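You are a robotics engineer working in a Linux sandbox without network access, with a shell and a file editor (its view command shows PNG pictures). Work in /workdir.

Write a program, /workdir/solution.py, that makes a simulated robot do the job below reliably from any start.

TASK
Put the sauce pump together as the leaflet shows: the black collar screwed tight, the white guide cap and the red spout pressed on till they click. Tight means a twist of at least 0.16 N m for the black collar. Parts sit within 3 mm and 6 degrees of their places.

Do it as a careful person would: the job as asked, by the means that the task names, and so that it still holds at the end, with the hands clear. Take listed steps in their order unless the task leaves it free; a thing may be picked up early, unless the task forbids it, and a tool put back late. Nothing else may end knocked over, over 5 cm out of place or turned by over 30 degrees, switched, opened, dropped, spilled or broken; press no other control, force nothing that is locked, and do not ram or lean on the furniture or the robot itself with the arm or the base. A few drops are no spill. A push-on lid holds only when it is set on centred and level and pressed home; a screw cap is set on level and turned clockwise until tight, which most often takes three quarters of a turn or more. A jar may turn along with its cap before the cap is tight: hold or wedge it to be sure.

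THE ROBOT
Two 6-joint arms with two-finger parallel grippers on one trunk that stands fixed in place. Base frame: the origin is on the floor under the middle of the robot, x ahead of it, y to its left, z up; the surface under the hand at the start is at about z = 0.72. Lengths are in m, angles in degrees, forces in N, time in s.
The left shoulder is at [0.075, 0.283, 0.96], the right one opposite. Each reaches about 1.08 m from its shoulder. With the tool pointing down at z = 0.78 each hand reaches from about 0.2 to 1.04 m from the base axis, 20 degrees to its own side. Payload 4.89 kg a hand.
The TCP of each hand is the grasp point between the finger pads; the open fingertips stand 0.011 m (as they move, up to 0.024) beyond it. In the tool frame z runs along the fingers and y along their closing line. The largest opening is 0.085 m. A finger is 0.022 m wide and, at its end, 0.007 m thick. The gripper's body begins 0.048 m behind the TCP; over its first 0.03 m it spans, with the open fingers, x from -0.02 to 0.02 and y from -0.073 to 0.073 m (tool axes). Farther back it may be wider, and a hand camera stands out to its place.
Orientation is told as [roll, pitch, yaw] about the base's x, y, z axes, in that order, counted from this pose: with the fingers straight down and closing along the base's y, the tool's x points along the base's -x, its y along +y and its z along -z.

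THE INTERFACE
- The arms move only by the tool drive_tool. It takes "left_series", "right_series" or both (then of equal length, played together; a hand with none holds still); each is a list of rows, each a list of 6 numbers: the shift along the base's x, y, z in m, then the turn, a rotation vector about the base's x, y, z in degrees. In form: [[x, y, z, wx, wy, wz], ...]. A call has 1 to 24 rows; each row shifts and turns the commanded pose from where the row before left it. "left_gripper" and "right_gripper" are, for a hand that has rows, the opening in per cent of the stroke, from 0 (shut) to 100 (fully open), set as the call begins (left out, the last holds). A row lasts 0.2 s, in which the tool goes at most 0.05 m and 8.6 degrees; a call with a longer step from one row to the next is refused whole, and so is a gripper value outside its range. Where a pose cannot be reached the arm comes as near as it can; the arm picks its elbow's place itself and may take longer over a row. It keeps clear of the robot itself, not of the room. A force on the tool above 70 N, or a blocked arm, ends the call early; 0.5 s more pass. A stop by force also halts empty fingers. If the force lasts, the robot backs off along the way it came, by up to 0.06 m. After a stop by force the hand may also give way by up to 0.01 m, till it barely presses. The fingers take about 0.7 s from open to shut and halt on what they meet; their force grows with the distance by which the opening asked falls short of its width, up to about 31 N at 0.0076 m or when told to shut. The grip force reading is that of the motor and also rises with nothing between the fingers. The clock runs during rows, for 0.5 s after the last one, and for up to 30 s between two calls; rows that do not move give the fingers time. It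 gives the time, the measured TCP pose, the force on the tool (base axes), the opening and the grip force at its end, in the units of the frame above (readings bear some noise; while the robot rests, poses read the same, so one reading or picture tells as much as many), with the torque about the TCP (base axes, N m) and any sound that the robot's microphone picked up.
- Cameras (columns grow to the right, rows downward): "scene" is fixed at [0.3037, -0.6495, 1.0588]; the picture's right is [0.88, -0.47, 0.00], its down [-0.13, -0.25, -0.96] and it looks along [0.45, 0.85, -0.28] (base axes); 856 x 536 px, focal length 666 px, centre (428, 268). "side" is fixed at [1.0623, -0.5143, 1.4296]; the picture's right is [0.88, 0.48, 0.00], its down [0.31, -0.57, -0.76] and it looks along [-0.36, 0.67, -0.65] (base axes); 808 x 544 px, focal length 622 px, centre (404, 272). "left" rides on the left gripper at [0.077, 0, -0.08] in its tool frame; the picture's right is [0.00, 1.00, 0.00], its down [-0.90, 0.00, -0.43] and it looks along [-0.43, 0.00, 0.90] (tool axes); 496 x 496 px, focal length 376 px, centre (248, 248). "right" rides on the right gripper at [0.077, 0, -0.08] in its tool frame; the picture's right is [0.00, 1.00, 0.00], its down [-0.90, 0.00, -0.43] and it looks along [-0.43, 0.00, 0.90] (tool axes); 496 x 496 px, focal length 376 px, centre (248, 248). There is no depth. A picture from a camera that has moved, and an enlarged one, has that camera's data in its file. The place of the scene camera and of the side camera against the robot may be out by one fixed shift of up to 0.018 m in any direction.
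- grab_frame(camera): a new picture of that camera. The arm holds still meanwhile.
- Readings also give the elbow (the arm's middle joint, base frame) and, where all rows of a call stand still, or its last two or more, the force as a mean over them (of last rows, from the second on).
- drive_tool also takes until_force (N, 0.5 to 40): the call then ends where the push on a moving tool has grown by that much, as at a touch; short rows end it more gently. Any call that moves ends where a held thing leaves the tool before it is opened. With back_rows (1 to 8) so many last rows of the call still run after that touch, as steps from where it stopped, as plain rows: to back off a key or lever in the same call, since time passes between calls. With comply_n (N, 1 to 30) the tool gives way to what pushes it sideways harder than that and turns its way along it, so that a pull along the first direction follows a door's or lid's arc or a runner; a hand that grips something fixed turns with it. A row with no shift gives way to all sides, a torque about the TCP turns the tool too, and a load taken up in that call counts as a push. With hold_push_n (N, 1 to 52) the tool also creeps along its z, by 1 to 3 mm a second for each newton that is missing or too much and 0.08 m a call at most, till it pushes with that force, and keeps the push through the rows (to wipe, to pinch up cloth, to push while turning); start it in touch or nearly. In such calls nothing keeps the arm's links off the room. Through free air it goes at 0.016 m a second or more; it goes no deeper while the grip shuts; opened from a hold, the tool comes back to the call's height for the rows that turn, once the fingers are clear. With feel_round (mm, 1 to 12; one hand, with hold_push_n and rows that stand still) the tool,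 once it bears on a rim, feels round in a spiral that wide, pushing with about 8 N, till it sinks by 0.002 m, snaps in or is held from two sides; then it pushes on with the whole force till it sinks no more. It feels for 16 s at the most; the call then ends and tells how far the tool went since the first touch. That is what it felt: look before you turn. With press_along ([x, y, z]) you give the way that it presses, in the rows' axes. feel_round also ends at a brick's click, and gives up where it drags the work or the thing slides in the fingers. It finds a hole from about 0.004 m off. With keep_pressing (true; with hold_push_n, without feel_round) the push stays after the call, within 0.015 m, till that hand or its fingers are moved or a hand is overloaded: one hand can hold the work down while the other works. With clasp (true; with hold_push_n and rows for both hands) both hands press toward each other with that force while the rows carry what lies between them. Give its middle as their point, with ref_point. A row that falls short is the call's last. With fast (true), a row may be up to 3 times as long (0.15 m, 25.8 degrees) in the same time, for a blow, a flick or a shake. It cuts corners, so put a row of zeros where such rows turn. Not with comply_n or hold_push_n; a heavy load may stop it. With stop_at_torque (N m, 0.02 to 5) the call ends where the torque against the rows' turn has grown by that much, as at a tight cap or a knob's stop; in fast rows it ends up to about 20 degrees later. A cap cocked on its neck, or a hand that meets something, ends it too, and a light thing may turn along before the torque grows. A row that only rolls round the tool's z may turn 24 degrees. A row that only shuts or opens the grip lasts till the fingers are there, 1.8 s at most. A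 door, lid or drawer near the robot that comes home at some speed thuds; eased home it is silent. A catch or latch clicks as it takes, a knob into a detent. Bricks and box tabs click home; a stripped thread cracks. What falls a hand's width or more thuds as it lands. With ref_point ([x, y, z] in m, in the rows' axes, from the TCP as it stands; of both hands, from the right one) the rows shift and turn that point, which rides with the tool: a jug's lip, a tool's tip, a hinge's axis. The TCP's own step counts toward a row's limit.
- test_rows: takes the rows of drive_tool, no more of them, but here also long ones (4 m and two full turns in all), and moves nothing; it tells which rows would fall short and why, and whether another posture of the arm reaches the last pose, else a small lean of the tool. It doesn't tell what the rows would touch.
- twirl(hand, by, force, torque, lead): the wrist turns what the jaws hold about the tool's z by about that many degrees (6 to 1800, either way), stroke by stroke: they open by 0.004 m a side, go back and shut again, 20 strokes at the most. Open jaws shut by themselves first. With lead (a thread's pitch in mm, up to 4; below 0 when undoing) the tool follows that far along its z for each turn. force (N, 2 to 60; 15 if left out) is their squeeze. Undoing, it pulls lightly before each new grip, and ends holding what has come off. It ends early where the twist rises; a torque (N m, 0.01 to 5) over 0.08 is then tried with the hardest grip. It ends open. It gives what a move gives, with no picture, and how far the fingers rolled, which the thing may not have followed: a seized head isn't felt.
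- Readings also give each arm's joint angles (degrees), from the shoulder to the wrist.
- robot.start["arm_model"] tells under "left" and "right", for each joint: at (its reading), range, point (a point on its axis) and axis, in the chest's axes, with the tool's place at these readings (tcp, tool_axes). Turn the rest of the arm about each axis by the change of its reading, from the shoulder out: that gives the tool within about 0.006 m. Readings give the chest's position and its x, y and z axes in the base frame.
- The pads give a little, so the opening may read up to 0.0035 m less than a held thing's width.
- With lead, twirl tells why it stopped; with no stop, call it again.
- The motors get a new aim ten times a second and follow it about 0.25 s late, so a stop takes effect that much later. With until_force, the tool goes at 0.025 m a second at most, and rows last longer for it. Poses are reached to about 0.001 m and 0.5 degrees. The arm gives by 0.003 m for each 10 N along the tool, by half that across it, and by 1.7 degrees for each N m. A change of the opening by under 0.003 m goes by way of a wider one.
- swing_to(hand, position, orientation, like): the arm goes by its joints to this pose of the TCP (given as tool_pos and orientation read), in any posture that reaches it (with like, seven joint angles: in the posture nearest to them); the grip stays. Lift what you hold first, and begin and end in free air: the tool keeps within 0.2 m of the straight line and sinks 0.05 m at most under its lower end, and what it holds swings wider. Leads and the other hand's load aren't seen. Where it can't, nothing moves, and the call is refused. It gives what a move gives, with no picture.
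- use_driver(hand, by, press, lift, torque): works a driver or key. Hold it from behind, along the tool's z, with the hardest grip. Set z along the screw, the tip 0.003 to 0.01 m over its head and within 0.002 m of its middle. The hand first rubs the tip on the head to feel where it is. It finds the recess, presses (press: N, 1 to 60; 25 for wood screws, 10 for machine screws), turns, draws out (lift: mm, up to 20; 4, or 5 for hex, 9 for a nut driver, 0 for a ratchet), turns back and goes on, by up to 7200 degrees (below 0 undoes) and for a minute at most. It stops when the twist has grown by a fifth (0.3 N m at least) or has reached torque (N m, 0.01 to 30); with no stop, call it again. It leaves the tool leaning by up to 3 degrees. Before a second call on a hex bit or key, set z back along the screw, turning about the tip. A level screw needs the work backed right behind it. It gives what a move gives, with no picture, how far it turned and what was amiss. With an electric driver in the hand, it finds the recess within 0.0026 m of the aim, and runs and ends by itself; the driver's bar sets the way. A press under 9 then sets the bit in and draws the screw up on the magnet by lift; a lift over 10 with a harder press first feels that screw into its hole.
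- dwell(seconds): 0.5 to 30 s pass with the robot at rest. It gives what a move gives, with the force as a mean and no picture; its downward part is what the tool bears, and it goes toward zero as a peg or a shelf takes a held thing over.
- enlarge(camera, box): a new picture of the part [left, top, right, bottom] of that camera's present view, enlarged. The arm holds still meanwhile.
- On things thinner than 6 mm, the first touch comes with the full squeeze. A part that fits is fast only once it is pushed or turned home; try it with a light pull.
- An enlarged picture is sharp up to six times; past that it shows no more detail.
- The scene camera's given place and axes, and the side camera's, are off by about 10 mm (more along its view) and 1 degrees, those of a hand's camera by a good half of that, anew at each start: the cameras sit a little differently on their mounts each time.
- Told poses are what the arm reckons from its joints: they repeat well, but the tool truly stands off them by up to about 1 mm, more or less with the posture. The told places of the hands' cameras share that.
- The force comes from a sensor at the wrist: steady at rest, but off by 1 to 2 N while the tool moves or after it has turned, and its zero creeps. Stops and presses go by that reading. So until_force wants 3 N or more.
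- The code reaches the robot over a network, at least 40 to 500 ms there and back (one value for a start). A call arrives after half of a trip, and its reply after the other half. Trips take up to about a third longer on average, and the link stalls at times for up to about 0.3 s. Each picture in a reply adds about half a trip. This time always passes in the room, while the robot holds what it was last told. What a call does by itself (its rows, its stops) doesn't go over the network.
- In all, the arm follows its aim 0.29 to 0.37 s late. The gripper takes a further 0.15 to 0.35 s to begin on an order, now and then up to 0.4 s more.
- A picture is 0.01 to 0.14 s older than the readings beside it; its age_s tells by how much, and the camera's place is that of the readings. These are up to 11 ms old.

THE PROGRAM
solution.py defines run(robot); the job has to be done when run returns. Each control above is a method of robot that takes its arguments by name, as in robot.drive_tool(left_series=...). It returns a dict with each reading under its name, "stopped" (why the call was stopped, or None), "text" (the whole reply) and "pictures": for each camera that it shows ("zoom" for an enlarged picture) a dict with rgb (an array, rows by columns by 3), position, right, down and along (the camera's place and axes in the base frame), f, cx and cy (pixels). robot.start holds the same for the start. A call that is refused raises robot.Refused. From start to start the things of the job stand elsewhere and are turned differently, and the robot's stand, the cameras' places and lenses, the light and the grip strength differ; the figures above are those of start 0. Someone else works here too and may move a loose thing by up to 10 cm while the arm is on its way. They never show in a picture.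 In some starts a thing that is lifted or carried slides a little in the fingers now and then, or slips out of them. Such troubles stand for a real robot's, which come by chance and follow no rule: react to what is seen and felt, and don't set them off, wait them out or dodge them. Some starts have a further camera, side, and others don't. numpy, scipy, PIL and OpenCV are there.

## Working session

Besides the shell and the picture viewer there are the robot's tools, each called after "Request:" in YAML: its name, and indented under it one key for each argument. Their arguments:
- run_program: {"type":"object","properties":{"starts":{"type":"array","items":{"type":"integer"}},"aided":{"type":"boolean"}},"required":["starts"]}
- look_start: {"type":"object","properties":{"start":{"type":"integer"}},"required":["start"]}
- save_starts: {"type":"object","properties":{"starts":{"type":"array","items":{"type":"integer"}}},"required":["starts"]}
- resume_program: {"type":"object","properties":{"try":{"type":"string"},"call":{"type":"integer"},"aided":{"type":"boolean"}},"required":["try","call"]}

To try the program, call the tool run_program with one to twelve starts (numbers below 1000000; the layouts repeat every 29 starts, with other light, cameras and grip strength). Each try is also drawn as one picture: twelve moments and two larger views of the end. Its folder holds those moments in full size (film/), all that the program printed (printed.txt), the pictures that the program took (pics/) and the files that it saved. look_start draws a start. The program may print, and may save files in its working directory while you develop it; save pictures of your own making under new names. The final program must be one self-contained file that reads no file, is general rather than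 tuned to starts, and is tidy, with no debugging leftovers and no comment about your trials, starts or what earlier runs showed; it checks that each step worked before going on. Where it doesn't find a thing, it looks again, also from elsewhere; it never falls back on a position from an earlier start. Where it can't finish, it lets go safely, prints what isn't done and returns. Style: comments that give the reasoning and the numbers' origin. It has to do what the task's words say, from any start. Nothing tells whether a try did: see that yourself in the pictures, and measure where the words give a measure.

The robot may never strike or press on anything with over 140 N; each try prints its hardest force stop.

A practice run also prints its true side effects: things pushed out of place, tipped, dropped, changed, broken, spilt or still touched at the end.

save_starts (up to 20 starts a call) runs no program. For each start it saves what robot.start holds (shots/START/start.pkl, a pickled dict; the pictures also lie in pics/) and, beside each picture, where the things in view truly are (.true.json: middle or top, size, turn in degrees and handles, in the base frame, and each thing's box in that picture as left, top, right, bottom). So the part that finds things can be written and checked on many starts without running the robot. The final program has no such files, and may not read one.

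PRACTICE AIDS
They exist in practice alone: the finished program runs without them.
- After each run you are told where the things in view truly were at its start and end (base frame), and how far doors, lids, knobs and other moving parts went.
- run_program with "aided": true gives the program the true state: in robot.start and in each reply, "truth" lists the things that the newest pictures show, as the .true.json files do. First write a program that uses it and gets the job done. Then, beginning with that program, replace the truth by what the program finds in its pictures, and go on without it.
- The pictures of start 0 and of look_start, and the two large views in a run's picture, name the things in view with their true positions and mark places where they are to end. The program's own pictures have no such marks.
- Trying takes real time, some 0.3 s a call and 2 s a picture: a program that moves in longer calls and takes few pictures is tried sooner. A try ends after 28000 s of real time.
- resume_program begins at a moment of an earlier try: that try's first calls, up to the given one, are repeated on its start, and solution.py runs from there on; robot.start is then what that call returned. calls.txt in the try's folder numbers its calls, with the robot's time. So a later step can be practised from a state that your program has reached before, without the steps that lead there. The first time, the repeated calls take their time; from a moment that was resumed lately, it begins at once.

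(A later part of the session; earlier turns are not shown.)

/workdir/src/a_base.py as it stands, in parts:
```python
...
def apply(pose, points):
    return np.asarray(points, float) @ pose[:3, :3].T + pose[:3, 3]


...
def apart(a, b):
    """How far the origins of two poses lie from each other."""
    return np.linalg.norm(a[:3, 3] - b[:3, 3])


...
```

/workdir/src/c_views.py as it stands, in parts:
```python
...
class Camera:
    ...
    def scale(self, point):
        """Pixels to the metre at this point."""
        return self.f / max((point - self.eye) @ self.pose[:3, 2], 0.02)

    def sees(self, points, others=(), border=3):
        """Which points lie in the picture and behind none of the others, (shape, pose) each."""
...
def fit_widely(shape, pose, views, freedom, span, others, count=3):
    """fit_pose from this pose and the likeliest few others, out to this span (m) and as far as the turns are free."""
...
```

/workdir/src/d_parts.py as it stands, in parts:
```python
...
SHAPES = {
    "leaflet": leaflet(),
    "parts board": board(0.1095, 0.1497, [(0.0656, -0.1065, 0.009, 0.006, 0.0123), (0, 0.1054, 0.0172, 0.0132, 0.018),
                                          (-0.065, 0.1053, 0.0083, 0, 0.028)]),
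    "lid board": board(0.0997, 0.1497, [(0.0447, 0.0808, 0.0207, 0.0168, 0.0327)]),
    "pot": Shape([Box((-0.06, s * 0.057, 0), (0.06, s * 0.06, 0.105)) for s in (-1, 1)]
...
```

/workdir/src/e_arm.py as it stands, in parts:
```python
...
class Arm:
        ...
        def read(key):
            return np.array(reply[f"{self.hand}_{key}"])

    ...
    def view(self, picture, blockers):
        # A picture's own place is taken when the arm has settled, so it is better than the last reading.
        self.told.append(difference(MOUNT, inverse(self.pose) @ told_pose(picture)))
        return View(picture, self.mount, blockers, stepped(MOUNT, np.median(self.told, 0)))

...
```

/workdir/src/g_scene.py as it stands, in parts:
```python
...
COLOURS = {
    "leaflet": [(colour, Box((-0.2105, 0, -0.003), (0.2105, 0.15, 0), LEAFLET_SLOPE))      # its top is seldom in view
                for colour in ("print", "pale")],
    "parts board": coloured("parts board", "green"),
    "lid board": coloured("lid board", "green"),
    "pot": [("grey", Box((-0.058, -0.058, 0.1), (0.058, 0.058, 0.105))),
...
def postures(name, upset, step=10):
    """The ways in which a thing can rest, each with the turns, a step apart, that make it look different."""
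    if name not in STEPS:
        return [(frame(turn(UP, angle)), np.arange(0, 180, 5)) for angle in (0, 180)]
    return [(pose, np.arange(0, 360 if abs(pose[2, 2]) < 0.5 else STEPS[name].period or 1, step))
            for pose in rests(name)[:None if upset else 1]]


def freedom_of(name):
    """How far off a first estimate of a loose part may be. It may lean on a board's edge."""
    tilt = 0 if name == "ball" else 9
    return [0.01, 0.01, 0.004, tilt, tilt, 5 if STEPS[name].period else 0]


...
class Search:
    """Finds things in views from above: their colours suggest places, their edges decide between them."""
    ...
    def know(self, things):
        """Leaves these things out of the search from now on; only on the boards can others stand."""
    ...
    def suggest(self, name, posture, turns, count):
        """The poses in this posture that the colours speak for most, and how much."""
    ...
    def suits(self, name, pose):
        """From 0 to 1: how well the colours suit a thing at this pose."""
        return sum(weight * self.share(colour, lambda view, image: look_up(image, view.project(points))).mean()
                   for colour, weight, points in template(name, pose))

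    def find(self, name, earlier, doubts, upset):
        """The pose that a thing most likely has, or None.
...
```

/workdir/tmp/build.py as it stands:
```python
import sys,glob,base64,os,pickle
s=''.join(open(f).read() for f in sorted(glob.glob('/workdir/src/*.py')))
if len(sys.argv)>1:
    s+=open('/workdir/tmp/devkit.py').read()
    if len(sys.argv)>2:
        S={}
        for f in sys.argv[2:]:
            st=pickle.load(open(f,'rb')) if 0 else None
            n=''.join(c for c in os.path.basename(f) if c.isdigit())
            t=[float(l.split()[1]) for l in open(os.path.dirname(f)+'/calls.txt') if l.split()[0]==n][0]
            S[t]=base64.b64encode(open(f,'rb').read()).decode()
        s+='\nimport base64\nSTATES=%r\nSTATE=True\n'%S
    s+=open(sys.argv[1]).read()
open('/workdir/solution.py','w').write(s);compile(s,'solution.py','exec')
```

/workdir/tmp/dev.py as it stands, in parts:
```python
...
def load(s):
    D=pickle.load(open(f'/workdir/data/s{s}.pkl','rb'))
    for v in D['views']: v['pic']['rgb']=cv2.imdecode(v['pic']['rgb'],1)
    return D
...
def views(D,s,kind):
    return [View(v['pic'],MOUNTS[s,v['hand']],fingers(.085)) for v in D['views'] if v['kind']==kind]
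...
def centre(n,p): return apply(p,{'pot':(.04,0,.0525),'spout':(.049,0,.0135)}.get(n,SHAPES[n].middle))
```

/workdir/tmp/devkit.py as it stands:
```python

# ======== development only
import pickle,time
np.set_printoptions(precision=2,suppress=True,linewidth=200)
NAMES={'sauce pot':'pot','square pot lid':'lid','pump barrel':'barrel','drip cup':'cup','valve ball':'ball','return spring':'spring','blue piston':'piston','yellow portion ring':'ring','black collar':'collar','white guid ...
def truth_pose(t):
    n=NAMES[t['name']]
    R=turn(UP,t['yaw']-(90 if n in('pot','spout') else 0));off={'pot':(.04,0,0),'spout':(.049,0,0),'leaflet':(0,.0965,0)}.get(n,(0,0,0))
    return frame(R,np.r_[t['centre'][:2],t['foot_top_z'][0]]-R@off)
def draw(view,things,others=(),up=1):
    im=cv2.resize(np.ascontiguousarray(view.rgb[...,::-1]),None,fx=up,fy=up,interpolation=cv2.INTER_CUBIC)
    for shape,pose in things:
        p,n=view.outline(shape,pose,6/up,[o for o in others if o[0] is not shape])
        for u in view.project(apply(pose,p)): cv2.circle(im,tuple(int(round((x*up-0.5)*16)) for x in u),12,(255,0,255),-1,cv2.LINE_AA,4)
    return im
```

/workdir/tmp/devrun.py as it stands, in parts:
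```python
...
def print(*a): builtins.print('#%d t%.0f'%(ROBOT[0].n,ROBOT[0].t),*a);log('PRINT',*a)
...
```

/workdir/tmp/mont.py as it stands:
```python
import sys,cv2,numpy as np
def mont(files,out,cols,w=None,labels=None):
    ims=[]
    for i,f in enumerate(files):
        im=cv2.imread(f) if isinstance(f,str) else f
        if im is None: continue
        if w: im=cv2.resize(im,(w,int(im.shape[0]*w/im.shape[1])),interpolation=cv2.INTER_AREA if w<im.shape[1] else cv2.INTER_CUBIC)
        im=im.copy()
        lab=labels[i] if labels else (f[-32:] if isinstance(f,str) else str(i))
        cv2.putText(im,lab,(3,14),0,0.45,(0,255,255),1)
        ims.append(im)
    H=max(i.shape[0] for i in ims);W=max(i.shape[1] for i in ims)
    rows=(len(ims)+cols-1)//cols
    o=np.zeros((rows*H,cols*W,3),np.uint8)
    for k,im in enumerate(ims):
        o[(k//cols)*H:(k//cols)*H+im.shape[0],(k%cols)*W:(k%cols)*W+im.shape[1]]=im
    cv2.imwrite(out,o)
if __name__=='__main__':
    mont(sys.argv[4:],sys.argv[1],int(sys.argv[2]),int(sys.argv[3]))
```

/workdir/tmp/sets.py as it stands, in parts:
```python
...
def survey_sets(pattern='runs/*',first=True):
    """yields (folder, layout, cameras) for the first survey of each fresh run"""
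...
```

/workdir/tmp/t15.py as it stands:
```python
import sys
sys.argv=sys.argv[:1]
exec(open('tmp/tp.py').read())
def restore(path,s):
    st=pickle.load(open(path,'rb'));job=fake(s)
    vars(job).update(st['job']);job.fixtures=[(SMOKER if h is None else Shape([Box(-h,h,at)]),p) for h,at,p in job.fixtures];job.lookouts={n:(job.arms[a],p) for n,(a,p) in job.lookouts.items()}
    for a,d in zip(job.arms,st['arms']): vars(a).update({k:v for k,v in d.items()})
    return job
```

```bash
cd /workdir; export OMP_NUM_THREADS=1 OPENBLAS_NUM_THREADS=1; cat tmp/t48.py; echo ------; cat tmp/t50.py; echo -----; cat tmp/sets.py; echo ----; cat tmp/dev.py; python3 -m pyflakes solution.py 2>&1 | head
```

```text
exec(open('tmp/dev.py').read());exec(open('tmp/sets.py').read())
print(cv2.minAreaRect(np.zeros((0,2),np.float32)))
for d,s,cams in survey_sets(sys.argv[1]):
    P=pickle.load(open(f'data/p{s}.pkl','rb'))['leaflet'];S=Search(cams)
    def err(p): return '(%d,%d)'%(np.linalg.norm(p[:3,3]-P[:3,3])*1e3,wrap(bearing(p[:3,0])-bearing(P[:3,0])))
    hints=S.suggest('leaflet',np.eye(4),S.back-90+np.arange(-30,31,5),2)
    p=S.find('leaflet',None,[],False)
    print(d[5:],' '.join('%.2f%s'%(sc,err(q)) for sc,q in hints),p is not None and err(p),'%.2f'%S.suits('leaflet',P),end=' ; ',flush=True)
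------
exec(open('tmp/t15.py').read())
job=restore('runs/032_start58/state_lid100.pkl',0)
F=loadfit('runs/032_start58/f011.pkl');del job.fit,job.evidence
job.close_views=lambda n,c:F['views']
def fit(name,pose,*a,f=job.fit):
    p,s=f(name,pose,*a);print(s,angle_between(p[:3,2],UP),(centre(name,p)-F['truth']['centre'])*1e3);return p,s
job.fit=fit
job.inspect('lid');cv2.imwrite('tmp/o.png',np.hstack([draw(v,[(SHAPES['lid'],job.poses['lid'])]) for v in F['views']]))
t=time.time();p=job.plan('lid');print(p and (p.cost,p.arm.hand,p.direct,angle_between(-p.tool[:3,2],UP)),time.time()-t)
-----
import re
def survey_sets(pattern='runs/*',first=True):
    """yields (folder, layout, cameras) for the first survey of each fresh run"""
    for d in sorted(glob.glob(pattern)):
        s=int(d.split('start')[1])%29
        sts=sorted(glob.glob(d+'/state_lid*.pkl'))
        if not sts or not os.path.isdir(d+'/pics') or int(d[5:8])<20 or 24<int(d[5:8])<32: continue
        st=pickle.load(open(sts[0],'rb'));P=d+'/pics/'
        fs=sorted(f for f in os.listdir(P) if f.endswith(('left.png','right.png')) and not f.startswith('000'))[:9]
        if len(fs)<9: continue
        yield d,s,[[runview(P+f,a['mount'],.085) for f in fs if h in f] for a,h in zip(st['arms'],('left','right'))]
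----
import glob,pickle,sys,time
for f in sorted(glob.glob('/workdir/src/*.py')): exec(compile(open(f).read(),f,'exec'))
sys.path.insert(0,'/workdir/tmp')
from mont import mont
np.set_printoptions(precision=2,suppress=True,linewidth=170)
def load(s):
    D=pickle.load(open(f'/workdir/data/s{s}.pkl','rb'))
    for v in D['views']: v['pic']['rgb']=cv2.imdecode(v['pic']['rgb'],1)
    return D
def draw(view,things,up=1,pix=4,others=()):
    im=cv2.resize(np.ascontiguousarray(view.rgb[...,::-1]),None,fx=up,fy=up,interpolation=cv2.INTER_CUBIC)
    for shape,pose in things:
        p,n=view.outline(shape,pose,pix,[o for o in others if o[0] is not shape])
        for u in view.project(apply(pose,p)):
            cv2.circle(im,tuple(int(round((x*up-0.5)*16)) for x in u),12,(255,0,255),-1,cv2.LINE_AA,4)
    return im
def fit_dims(make,P,free,inst,sig=0.001,reach=0.001,rounds=3,verbose=True):
    """inst: list of dict(views,pose,freedom,expected,others)"""
    P=dict(P);P0=dict(P)
    for it in range(rounds):
        sh=make(P);shs=[make({**P,k:P[k]+1e-7}) for k in free]
        H=np.eye(len(free))/sig**2;g=np.array([P0[k]-P[k] for k in free])/sig**2;shares=[]
        for I in inst:
            I['pose'],I['share']=fit_pose(sh,I['pose'],I['views'],I['freedom'],reach,I.get('others',()),I['expected']);pose=I['pose'];shares.append(I['share'])
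            J=[];r=[];w=[]
            for v in I['views']:
                pitch=4/v.scale(apply(pose,sh.middle));eye=apply(inverse(pose),v.eye)
                p,t=sh.edges(eye,pitch);pp=[s.edges(eye,pitch)[0] for s in shs]
                if any(len(x)!=len(p) for x in pp) or not len(p): continue
                uv=v.project(apply(pose,p));n=unit(v.project(apply(pose,p+1e-4*t))-uv)[:,::-1]*[1,-1]
                ok=v.sees(apply(pose,p),I.get('others',()));px=max(1.8,reach*(0.8 if it<rounds-1 else .4)*v.scale(apply(pose,sh.middle)))
                o,c=v.find_edges(uv,n,px)
                J.append(np.c_[np.array([np.sum((v.project(apply(pose,x))-uv)*n,1)/1e-7 for x in pp]).T,np.array([np.sum((v.project(apply(nudged(pose,s),p))-uv)*n,1)/1e-6 for s in np.eye(6)*1e-6]).T]);r.append(o);w.append(c*ok/(1+(o/px*1.5)**2)**2/9)
            if not J: continue
            J,r,w=np.vstack(J),np.concatenate(r),np.concatenate(w);k=len(free)
            A=J.T@(J*w[:,None]);b=J.T@(r*w);st=1/np.maximum(np.r_[I['freedom'][:3],np.radians(I['freedom'][3:])],1e-7)**2
            gap=inverse(pose)@I['expected'];A[k:,k:]+=np.diag(st);b[k:]+=st*np.r_[gap[:3,3],Rotation.from_matrix(gap[:3,:3]).as_rotvec()]
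            S=A[:k,k:]@np.linalg.inv(A[k:,k:]);H+=A[:k,:k]-S@A[k:,:k];g+=b[:k]-S@b[k:]
        d=np.linalg.solve(H,g)
        for k,x in zip(free,d): P[k]+=x
        if verbose and it in(0,rounds-2,rounds-1): print(it,{k:round(P[k]*1000,2) for k in free},'share %.2f min %.2f'%(np.median(shares),min(shares)))
    return P
import os
if os.path.exists('/workdir/data/mounts.pkl'): MOUNTS=pickle.load(open('/workdir/data/mounts.pkl','rb'))
FING=[(Shape([Box((-.013,s*.042,-.06),(.013,s*.07,.0115)) for s in(-1,1)]),np.eye(4))]
def views(D,s,kind):
    return [View(v['pic'],MOUNTS[s,v['hand']],fingers(.085)) for v in D['views'] if v['kind']==kind]
_draw0=draw
exec(open('/workdir/tmp/devkit.py').read());draw=_draw0
import json
def runview(path,mount,opening=None):
    j=json.load(open(path[:-4]+'.json'));j['rgb']=cv2.imread(path)[...,::-1].copy()
    return View(j,mount,fingers(opening) if opening else [])
def loadfit(path):
    F=pickle.load(open(path,'rb'));V=[]
    for d in F['views']:
        mount=inverse(d['tool'])@d['pose'];nom=d['tool']@MOUNT
        v=View(dict(right=nom[:3,0],down=nom[:3,1],along=nom[:3,2],position=nom[:3,3],rgb=cv2.imdecode(d['rgb'],1),f=d['f'],cx=d['centre'][0],cy=d['centre'][1]),mount,fingers(d['opening']));v.mount=mount;V.append(v)
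    F['views']=V;F['others']=[(SHAPES[n],p) for n,p in list(F['poses'].items())+F['loads'] if n!=F['name']]
    return F
def centre(n,p): return apply(p,{'pot':(.04,0,.0525),'spout':(.049,0,.0135)}.get(n,SHAPES[n].middle))
python3.13: No module named pyflakes
```

```bash
cd /workdir; export OMP_NUM_THREADS=1 OPENBLAS_NUM_THREADS=1; cat > tmp/t60.py <<'E'
exec(open('tmp/dev.py').read());exec(open('tmp/sets.py').read())
for d,s,cams in survey_sets(sys.argv[1]):
    P=pickle.load(open(f'data/p{s}.pkl','rb'));S=Search(cams);poses={};t=time.time();out=[]
    for name in COLOURS:
        p=S.find(name,None,[],False)
        if p is not None: poses[name]=p
        S.know([(SHAPES[n],q) for n,q in poses.items()])
        out.append('%s:%s'%(name[:5],None if p is None else int(np.linalg.norm(centre(name,p)-centre(name,P[name]))*1e3)))
    print(d[5:],' '.join(out),'%.0fs'%(time.time()-t),flush=True)
E
timeout 500 python3 tmp/t60.py 'runs/032_start6*'
```

```text
032_start60 leafl:1 parts:2 lid b:0 pot:1 lid:0 spout:2 cup:0 ring:2 pisto:2 barre:0 colla:2 cap:0 sprin:50 ball:2 17s
032_start61 leafl:0 parts:1 lid b:0 pot:0 lid:0 spout:1 cup:0 ring:1 pisto:1 barre:1 colla:3 cap:1 sprin:1 ball:1 18s
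032_start62 leafl:17 parts:0 lid b:0 pot:0 lid:1 spout:0 cup:0 ring:0 pisto:1 barre:0 colla:0 cap:0 sprin:0 ball:652 17s
032_start65 leafl:2 parts:3 lid b:2 pot:1 lid:1 spout:2 cup:2 ring:1 pisto:2 barre:2 colla:4 cap:2 sprin:2 ball:4 16s
032_start67 leafl:2 parts:1 lid b:0 pot:0 lid:1 spout:2 cup:2 ring:2 pisto:1 barre:0 colla:2 cap:1 sprin:1 ball:2 18s
032_start69 leafl:1 parts:1 lid b:0 pot:1 lid:0 spout:2 cup:0 ring:3 pisto:1 barre:0 colla:1 cap:1 sprin:3 ball:0 15s
```

```bash
cd /workdir; grep -h SURVEY runs/032_start62/log.txt | cut -c1-420 | head -8; echo; grep -h SURVEY runs/032_start60/log.txt | cut -c1-420| head -2; grep -h "ball" runs/032_start62/log.txt | cut -c1-200 | head -20
```

```text
#25 t58 SURVEY 27s {'parts board': [0, 0, 0], 'lid board': [-1, 1, 0], 'pot': [-1, 0, 0], 'lid': [0, -1, 0], 'barrel': [-1, -1, 0], 'collar': [0, 0, -1], 'ball': [1, 1, 0], 'spring': [0, -1, 0], 'piston': [0, 0, 0], 'cap': [0, -1, -4], 'ring': [0, -1, 0], 'cup': [-1, 0, 0], 'spout': [-1, 0, 1]}
#55 t157 SURVEY 18s {'parts board': [-1, 0, 0], 'lid board': [-2, 1, 0], 'pot': [0, 0, 0], 'lid': [-1, -1, 0], 'barrel': [-1, 0, 1], 'collar': [0, 0, -1], 'ball': [0, 0, 0], 'spring': [1, -1, 0], 'piston': [-1, -1, 1], 'cap': [0, 0, -3], 'ring': [0, -1, 0], 'cup': [-1, 0, 0], 'spout': [-1, 0, 1]}
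#92 t259 SURVEY 10s {'parts board': [0, 0, 0], 'lid board': [-1, 0, 0], 'pot': [0, -1, 0], 'lid': [-1, 0, 0], 'barrel': [0, -1, 0], 'collar': [0, 0, -1], 'ball': [0, 0, 0], 'spring': [1, -1, 0], 'piston': [0, 0, 1], 'cap': [0, 0, -1], 'ring': [0, -1, 1], 'cup': [-1, 0, 0], 'spout': [-1, 0, 1]}
#148 t387 SURVEY 16s {'parts board': [0, 0, 0], 'lid board': [-1, 1, 0], 'pot': [-1, 0, 0], 'lid': [-1, 0, 0], 'barrel': [-1, -4, 0], 'collar': [0, 0, 0], 'ball': [1, 0, 0], 'spring': [0, -1, 0], 'piston': [0, 0, 0], 'cap': [0, 0, 0], 'ring': [0, -1, 0], 'cup': [-1, 1, 1], 'spout': [-1, 0, 2]}
#223 t572 SURVEY 15s {'parts board': [0, 0, 0], 'lid board': [-2, 1, 0], 'pot': [0, 0, 0], 'lid': [-1, 0, 0], 'barrel': [-1, 0, -1], 'collar': [0, 0, -1], 'ball': [0, 0, 0], 'spring': [1, -1, 0], 'piston': [0, 0, 0], 'cap': [-1, 0, 0], 'ring': [0, -1, 0], 'cup': [-1, 0, 1], 'spout': [-1, 0, 2]}
#404 t1107 SURVEY 10s {'parts board': [-1, 0, 0], 'lid board': [-1, 0, 0], 'pot': [0, -1, 0], 'lid': [-1, -1, 0], 'barrel': [-1, -1, -1], 'collar': [-1, -1, 0], 'ball': [-1, -1, 0], 'spring': [-2, -1, -1], 'piston': [-1, -1, 0], 'cap': [-1, -1, -1], 'ring': [-1, -1, 0], 'cup': [0, 0, -4], 'spout': [0, 0, 1]}
#462 t1243 SURVEY 14s {'parts board': [0, 0, 0], 'lid board': [-1, 1, 0], 'pot': [0, 0, 0], 'lid': [-1, 0, 0], 'barrel': [-1, 0, -1], 'collar': [-1, 0, 0], 'ball': [-1, 0, 0], 'spring': [-2, 0, -1], 'piston': [-1, 0, 0], 'cap': [-1, 0, -1], 'ring': [-1, 0, 0], 'cup': [0, 0, 0], 'spout': [-1, -1, 1]}

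#25 t58 SURVEY 25s {'parts board': [1, 1, 0], 'lid board': [-1, 0, 0], 'pot': [1, -1, 0], 'lid': [0, -1, -2], 'barrel': [-1, 1, -1], 'collar': [1, 0, -1], 'ball': [2, 0, 0], 'spring': [-28, 21, 31], 'piston': [1, -1, 0], 'cap': [-1, 0, -1], 'ring': [1, 0, 0], 'cup': [-1, 0, -1], 'spout': [0, 0, 2]}
#62 t169 SURVEY 13s {'parts board': [1, 1, 0], 'lid board': [-1, 0, 0], 'pot': [1, -1, 0], 'lid': [-1, 0, -1], 'barrel': [-1, 0, -1], 'collar': [0, 0, -2], 'ball': [2, -1, 0], 'spring': [0, 0, 0], 'piston': [0, -1, 0], 'cap': [-1, 0, 0], 'ring': [1, 0, 0], 'cup': [0, 0, -1], 'spout': [0, 0, 1]}
#25 t58 SURVEY 27s {'parts board': [0, 0, 0], 'lid board': [-1, 1, 0], 'pot': [-1, 0, 0], 'lid': [0, -1, 0], 'barrel': [-1, -1, 0], 'collar': [0, 0, -1], 'ball': [1, 1, 0], 'spring': [0, -1, 0], 'pist
#55 t157 SURVEY 18s {'parts board': [-1, 0, 0], 'lid board': [-2, 1, 0], 'pot': [0, 0, 0], 'lid': [-1, -1, 0], 'barrel': [-1, 0, 1], 'collar': [0, 0, -1], 'ball': [0, 0, 0], 'spring': [1, -1, 0], 'pis
#92 t259 SURVEY 10s {'parts board': [0, 0, 0], 'lid board': [-1, 0, 0], 'pot': [0, -1, 0], 'lid': [-1, 0, 0], 'barrel': [0, -1, 0], 'collar': [0, 0, -1], 'ball': [0, 0, 0], 'spring': [1, -1, 0], 'pist
#148 t387 SURVEY 16s {'parts board': [0, 0, 0], 'lid board': [-1, 1, 0], 'pot': [-1, 0, 0], 'lid': [-1, 0, 0], 'barrel': [-1, -4, 0], 'collar': [0, 0, 0], 'ball': [1, 0, 0], 'spring': [0, -1, 0], 'pis
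#223 t572 SURVEY 15s {'parts board': [0, 0, 0], 'lid board': [-2, 1, 0], 'pot': [0, 0, 0], 'lid': [-1, 0, 0], 'barrel': [-1, 0, -1], 'collar': [0, 0, -1], 'ball': [0, 0, 0], 'spring': [1, -1, 0], 'pis
#261 t770 FIT f042 inspect ball share 0.63 moved [ 0.  -1.1  0.   0.   0.   0. ] at [479.   39.4 720. ] ERR [ 0.  -0.6  0. ] tilt 0 true 0 0.2s
#261 t770 FIT f043 inspect ball share 0.63 moved [0.1 0.  0.5 0.  0.  0. ] at [479.1  39.4 720. ] ERR [ 0.1 -0.6  0. ] tilt 0 true 0 0.2s
#261 t770 PLAN ball ('left', 'cost 1.7 lean 0', 0.032, True) 0.4s
#263 t773 FIT f044 pick ball share 0.54 moved [0.  0.2 0.  0.  0.  0. ] at [479.1  39.6 720. ] ERR [ 0.1 -0.4  0. ] tilt 0 true 0 0.1s
#269 t784 FIT f045 measure_load ball share 0.62 moved [-0.1 -0.4 -1.   0.  -0.  -0. ] at [819.5  50.7 923. ] ERR [-0.5 -0.3 -1. ] tilt 0 true 1 0.2s
#273 t791 FIT f047 measure_load ball share 0.72 moved [ 0.3  0.2  0.2 -0.   0.   0. ] at [820.6  50.5 869.7] ERR [-0.4 -0.5 -0.3] tilt 0 true 1 0.3s
#273 t791 LOWER ball True rest 0.6
#277 t796 CHECK ball True
#277 t796 DONE ball
#404 t1107 SURVEY 10s {'parts board': [-1, 0, 0], 'lid board': [-1, 0, 0], 'pot': [0, -1, 0], 'lid': [-1, -1, 0], 'barrel': [-1, -1, -1], 'collar': [-1, -1, 0], 'ball': [-1, -1, 0], 'spring': [-2, -1,
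#462 t1243 SURVEY 14s {'parts board': [0, 0, 0], 'lid board': [-1, 1, 0], 'pot': [0, 0, 0], 'lid': [-1, 0, 0], 'barrel': [-1, 0, -1], 'collar': [-1, 0, 0], 'ball': [-1, 0, 0], 'spring': [-2, 0, -1], '
```

```bash
cd /workdir; export OMP_NUM_THREADS=1 OPENBLAS_NUM_THREADS=1; cat > tmp/t61.py <<'E'
exec(open('tmp/dev.py').read());exec(open('tmp/sets.py').read())
for d,s,cams in survey_sets(sys.argv[1]):
    P=pickle.load(open(f'data/p{s}.pkl','rb'));S=Search(cams);poses={}
    for name in COLOURS:
        if name=='ball': break
        p=S.find(name,None,[],False)
        if p is not None: poses[name]=p
        S.know([(SHAPES[n],q) for n,q in poses.items()])
    name='ball';shape=SHAPES[name];out=[]
    for sc,pose in S.suggest(name,*postures(name,False)[0],10):
        corners = apply(pose, shape.corners)
        worth = [view.sees(corners, S.known).mean() * view.scale(pose[:3, 3]) for view in S.views]
        vs = [S.views[k] for k in np.argsort(worth)[-6:] if worth[k]]
        (found,share),=fit_widely(shape, pose, vs, freedom_of(name), 0.006 + shape.extent / 10, S.known, 2)
        out.append((share+S.suits(name,found),share,S.suits(name,found),sc,int(apart(found,P[name])*1e3),len(vs),found[:3,3]))
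    out.sort(key=lambda x:-x[0]*(x[1]>.28 and x[2]>.12))
    print(d[5:],' | '.join('%.2f=%.2f+%.2f h%.2f e%d n%d'%x[:6] for x in out[:3]),out[0][6] if out[0][4]>10 else '',flush=True)
E
timeout 560 python3 tmp/t61.py 'runs/03*'
```

```text
032_start58 1.12=0.74+0.39 h0.18 e12 n5 | 1.12=0.74+0.38 h0.34 e12 n5 | 0.13=0.15+-0.03 h0.13 e469 n4 [ 0.9  -0.06  0.73]
032_start60 1.03=0.62+0.41 h0.18 e2 n6 | 1.02=0.61+0.41 h0.39 e2 n6 | 0.92=0.54+0.38 h0.19 e433 n3 
032_start61 1.17=0.77+0.40 h0.39 e1 n4 | 0.61=0.35+0.26 h0.33 e240 n5 | 0.31=0.15+0.16 h0.39 e712 n1 
032_start62 0.97=0.71+0.26 h0.25 e652 n3 | 0.22=0.23+-0.02 h0.19 e577 n2 | 0.27=0.14+0.13 h0.18 e653 n1 [0.48 0.04 0.72]
032_start65 1.19=0.72+0.47 h0.14 e4 n3 | 1.19=0.72+0.47 h0.47 e4 n3 | 0.05=0.13+-0.09 h0.25 e1052 n2 
032_start67 1.07=0.66+0.41 h0.15 e1 n5 | 1.06=0.66+0.41 h0.38 e2 n5 | 0.24=0.08+0.16 h0.24 e872 n1 
032_start69 1.16=0.75+0.41 h0.13 e0 n5 | 1.16=0.75+0.41 h0.39 e0 n4 | 1.16=0.75+0.41 h0.08 e0 n5 
032_start70 1.11=0.64+0.47 h0.45 e0 n4 | 1.11=0.63+0.47 h0.17 e0 n4 | 0.30=0.06+0.23 h0.24 e633 n1 
032_start72 1.16=0.71+0.45 h0.40 e3 n2 | 0.81=0.43+0.38 h0.29 e322 n4 | 0.78=0.44+0.35 h0.40 e321 n4 
032_start74 1.05=0.63+0.42 h0.07 e1 n4 | 1.05=0.63+0.42 h0.13 e1 n4 | 1.04=0.63+0.42 h0.42 e1 n4 
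032_start76 1.09=0.65+0.44 h0.41 e1 n5 | 1.09=0.65+0.43 h0.25 e1 n5 | 0.11=0.09+0.02 h0.20 e956 n2 
032_start77 1.18=0.72+0.46 h0.14 e1 n4 | 1.18=0.71+0.47 h0.39 e1 n4 | 0.03=0.10+-0.07 h0.27 e875 n2 
033_start69 0.19=0.12+0.06 h0.22 e597 n1 | 0.37=0.24+0.13 h0.13 e0 n3 | 0.44=0.23+0.20 h0.13 e602 n1 [0.58 0.74 0.72]
```

```bash
cd /workdir; export OMP_NUM_THREADS=1 OPENBLAS_NUM_THREADS=1; timeout 560 python3 tmp/t61.py 'runs/02*'
```

```text
020_start11 1.04=0.64+0.40 h0.23 e1 n5 | 1.03=0.64+0.40 h0.38 e1 n5 | 0.24=0.27+-0.02 h0.12 e313 n3 
020_start16 1.03=0.61+0.42 h0.18 e0 n4 | 1.03=0.61+0.42 h0.44 e0 n4 | 1.03=0.61+0.42 h0.06 e0 n4 
020_start3 1.06=0.65+0.41 h0.40 e1 n4 | 0.28=0.16+0.12 h0.42 e712 n1 | 0.08=0.15+-0.07 h0.35 e548 n1 
020_start30 1.25=0.73+0.52 h0.12 e0 n3 | 1.24=0.73+0.52 h0.45 e0 n3 | 0.51=0.30+0.21 h0.19 e640 n1 
020_start31 1.09=0.68+0.42 h0.16 e5 n6 | 1.02=0.59+0.43 h0.42 e4 n6 | 0.96=0.56+0.40 h0.26 e432 n3 
020_start33 0.93=0.70+0.23 h0.22 e651 n3 | 0.24=0.11+0.13 h0.14 e655 n2 | 0.12=0.00+0.12 h0.11 e655 n1 [0.48 0.04 0.72]
020_start43 1.13=0.69+0.44 h0.37 e3 n2 | 0.77=0.42+0.35 h0.33 e327 n4 | 0.77=0.42+0.34 h0.41 e327 n4 
020_start5 1.25=0.82+0.44 h0.40 e1 n4 | 1.25=0.82+0.44 h0.05 e1 n4 | 1.25=0.82+0.44 h0.14 e1 n4 
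022_start10 1.05=0.65+0.39 h0.11 e1 n3 | 1.05=0.65+0.39 h0.35 e1 n3 | -0.07=0.06+-0.13 h0.15 e950 n2 
022_start12 1.19=0.73+0.46 h0.20 e0 n4 | 1.19=0.73+0.46 h0.46 e0 n4 | 1.18=0.73+0.46 h0.07 e1 n4 
022_start13 0.90=0.49+0.41 h0.36 e1 n5 | 0.90=0.49+0.41 h0.23 e1 n5 | 0.48=0.28+0.19 h0.23 e640 n2 
022_start15 1.20=0.75+0.45 h0.39 e1 n4 | 1.20=0.75+0.45 h0.09 e1 n4 | 1.19=0.74+0.45 h0.15 e0 n4 
022_start16 1.04=0.62+0.42 h0.47 e0 n4 | 1.04=0.62+0.42 h0.10 e0 n4 | 1.03=0.61+0.42 h0.15 e1 n4 
022_start17 1.13=0.74+0.38 h0.40 e3 n3 | 0.41=0.21+0.21 h0.18 e1025 n2 | 0.12=0.03+0.09 h0.15 e665 n4 
022_start18 1.13=0.74+0.39 h0.16 e0 n5 | 1.13=0.74+0.39 h0.42 e0 n5 | 1.12=0.73+0.39 h0.08 e0 n5 
022_start31 1.06=0.61+0.45 h0.46 e4 n6 | 1.06=0.61+0.45 h0.19 e4 n6 | 0.88=0.50+0.37 h0.47 e434 n3 
022_start43 1.13=0.67+0.46 h0.39 e3 n2 | 0.77=0.41+0.36 h0.41 e326 n4 | 0.69=0.36+0.34 h0.45 e183 n3 
022_start6 1.08=0.76+0.33 h0.25 e0 n2 | 1.08=0.76+0.33 h0.14 e0 n2 | -0.02=0.07+-0.10 h0.22 e1069 n2 
022_start7 1.14=0.66+0.48 h0.12 e0 n3 | 1.14=0.66+0.48 h0.14 e0 n3 | 1.14=0.66+0.47 h0.43 e0 n3 
022_start8 1.22=0.71+0.51 h0.22 e4 n5 | 1.22=0.71+0.51 h0.45 e4 n5 | 0.13=0.11+0.02 h0.23 e693 n1 
024_start29 1.08=0.71+0.37 h0.32 e10 n5 | 1.08=0.71+0.37 h0.13 e10 n5 | 0.93=0.53+0.39 h0.10 e9 n5 
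024_start30 1.20=0.70+0.50 h0.13 e0 n3 | 1.20=0.70+0.50 h0.44 e0 n3 | -0.05=0.09+-0.14 h0.27 e965 n2 
024_start32 1.07=0.71+0.36 h0.35 e2 n4 | 0.25=0.20+0.05 h0.38 e716 n1 | 0.15=0.24+-0.09 h0.38 e802 n1 
024_start34 1.23=0.78+0.45 h0.38 e1 n4 | 1.23=0.78+0.45 h0.15 e1 n4 | 0.12=0.11+0.00 h0.21 e969 n2 
024_start35 1.12=0.78+0.34 h0.31 e1 n2 | -0.00=0.10+-0.10 h0.22 e1070 n2 | 0.42=0.27+0.15 h0.12 e681 n1 
024_start37 1.07=0.61+0.46 h0.11 e4 n5 | 1.07=0.61+0.46 h0.37 e4 n5 | 0.48=0.26+0.22 h0.21 e904 n1 
024_start39 1.22=0.70+0.51 h0.23 e1 n3 | 1.21=0.70+0.51 h0.41 e1 n3 | 1.21=0.69+0.51 h0.05 e1 n3 
024_start41 1.07=0.73+0.34 h0.22 e1 n4 | 1.07=0.73+0.34 h0.38 e1 n4 | -0.00=0.10+-0.10 h0.14 e852 n1 
024_start42 1.13=0.72+0.41 h0.11 e1 n5 | 1.13=0.72+0.41 h0.37 e1 n5 | 0.49=0.29+0.20 h0.24 e638 n2 
024_start44 1.13=0.74+0.39 h0.12 e0 n4 | 1.13=0.74+0.39 h0.06 e0 n4 | 1.13=0.74+0.39 h0.34 e0 n4 
```

```bash
cd /workdir; python3 tmp/build.py tmp/devrun.py; wc -l solution.py
```

```text
2215 solution.py
```

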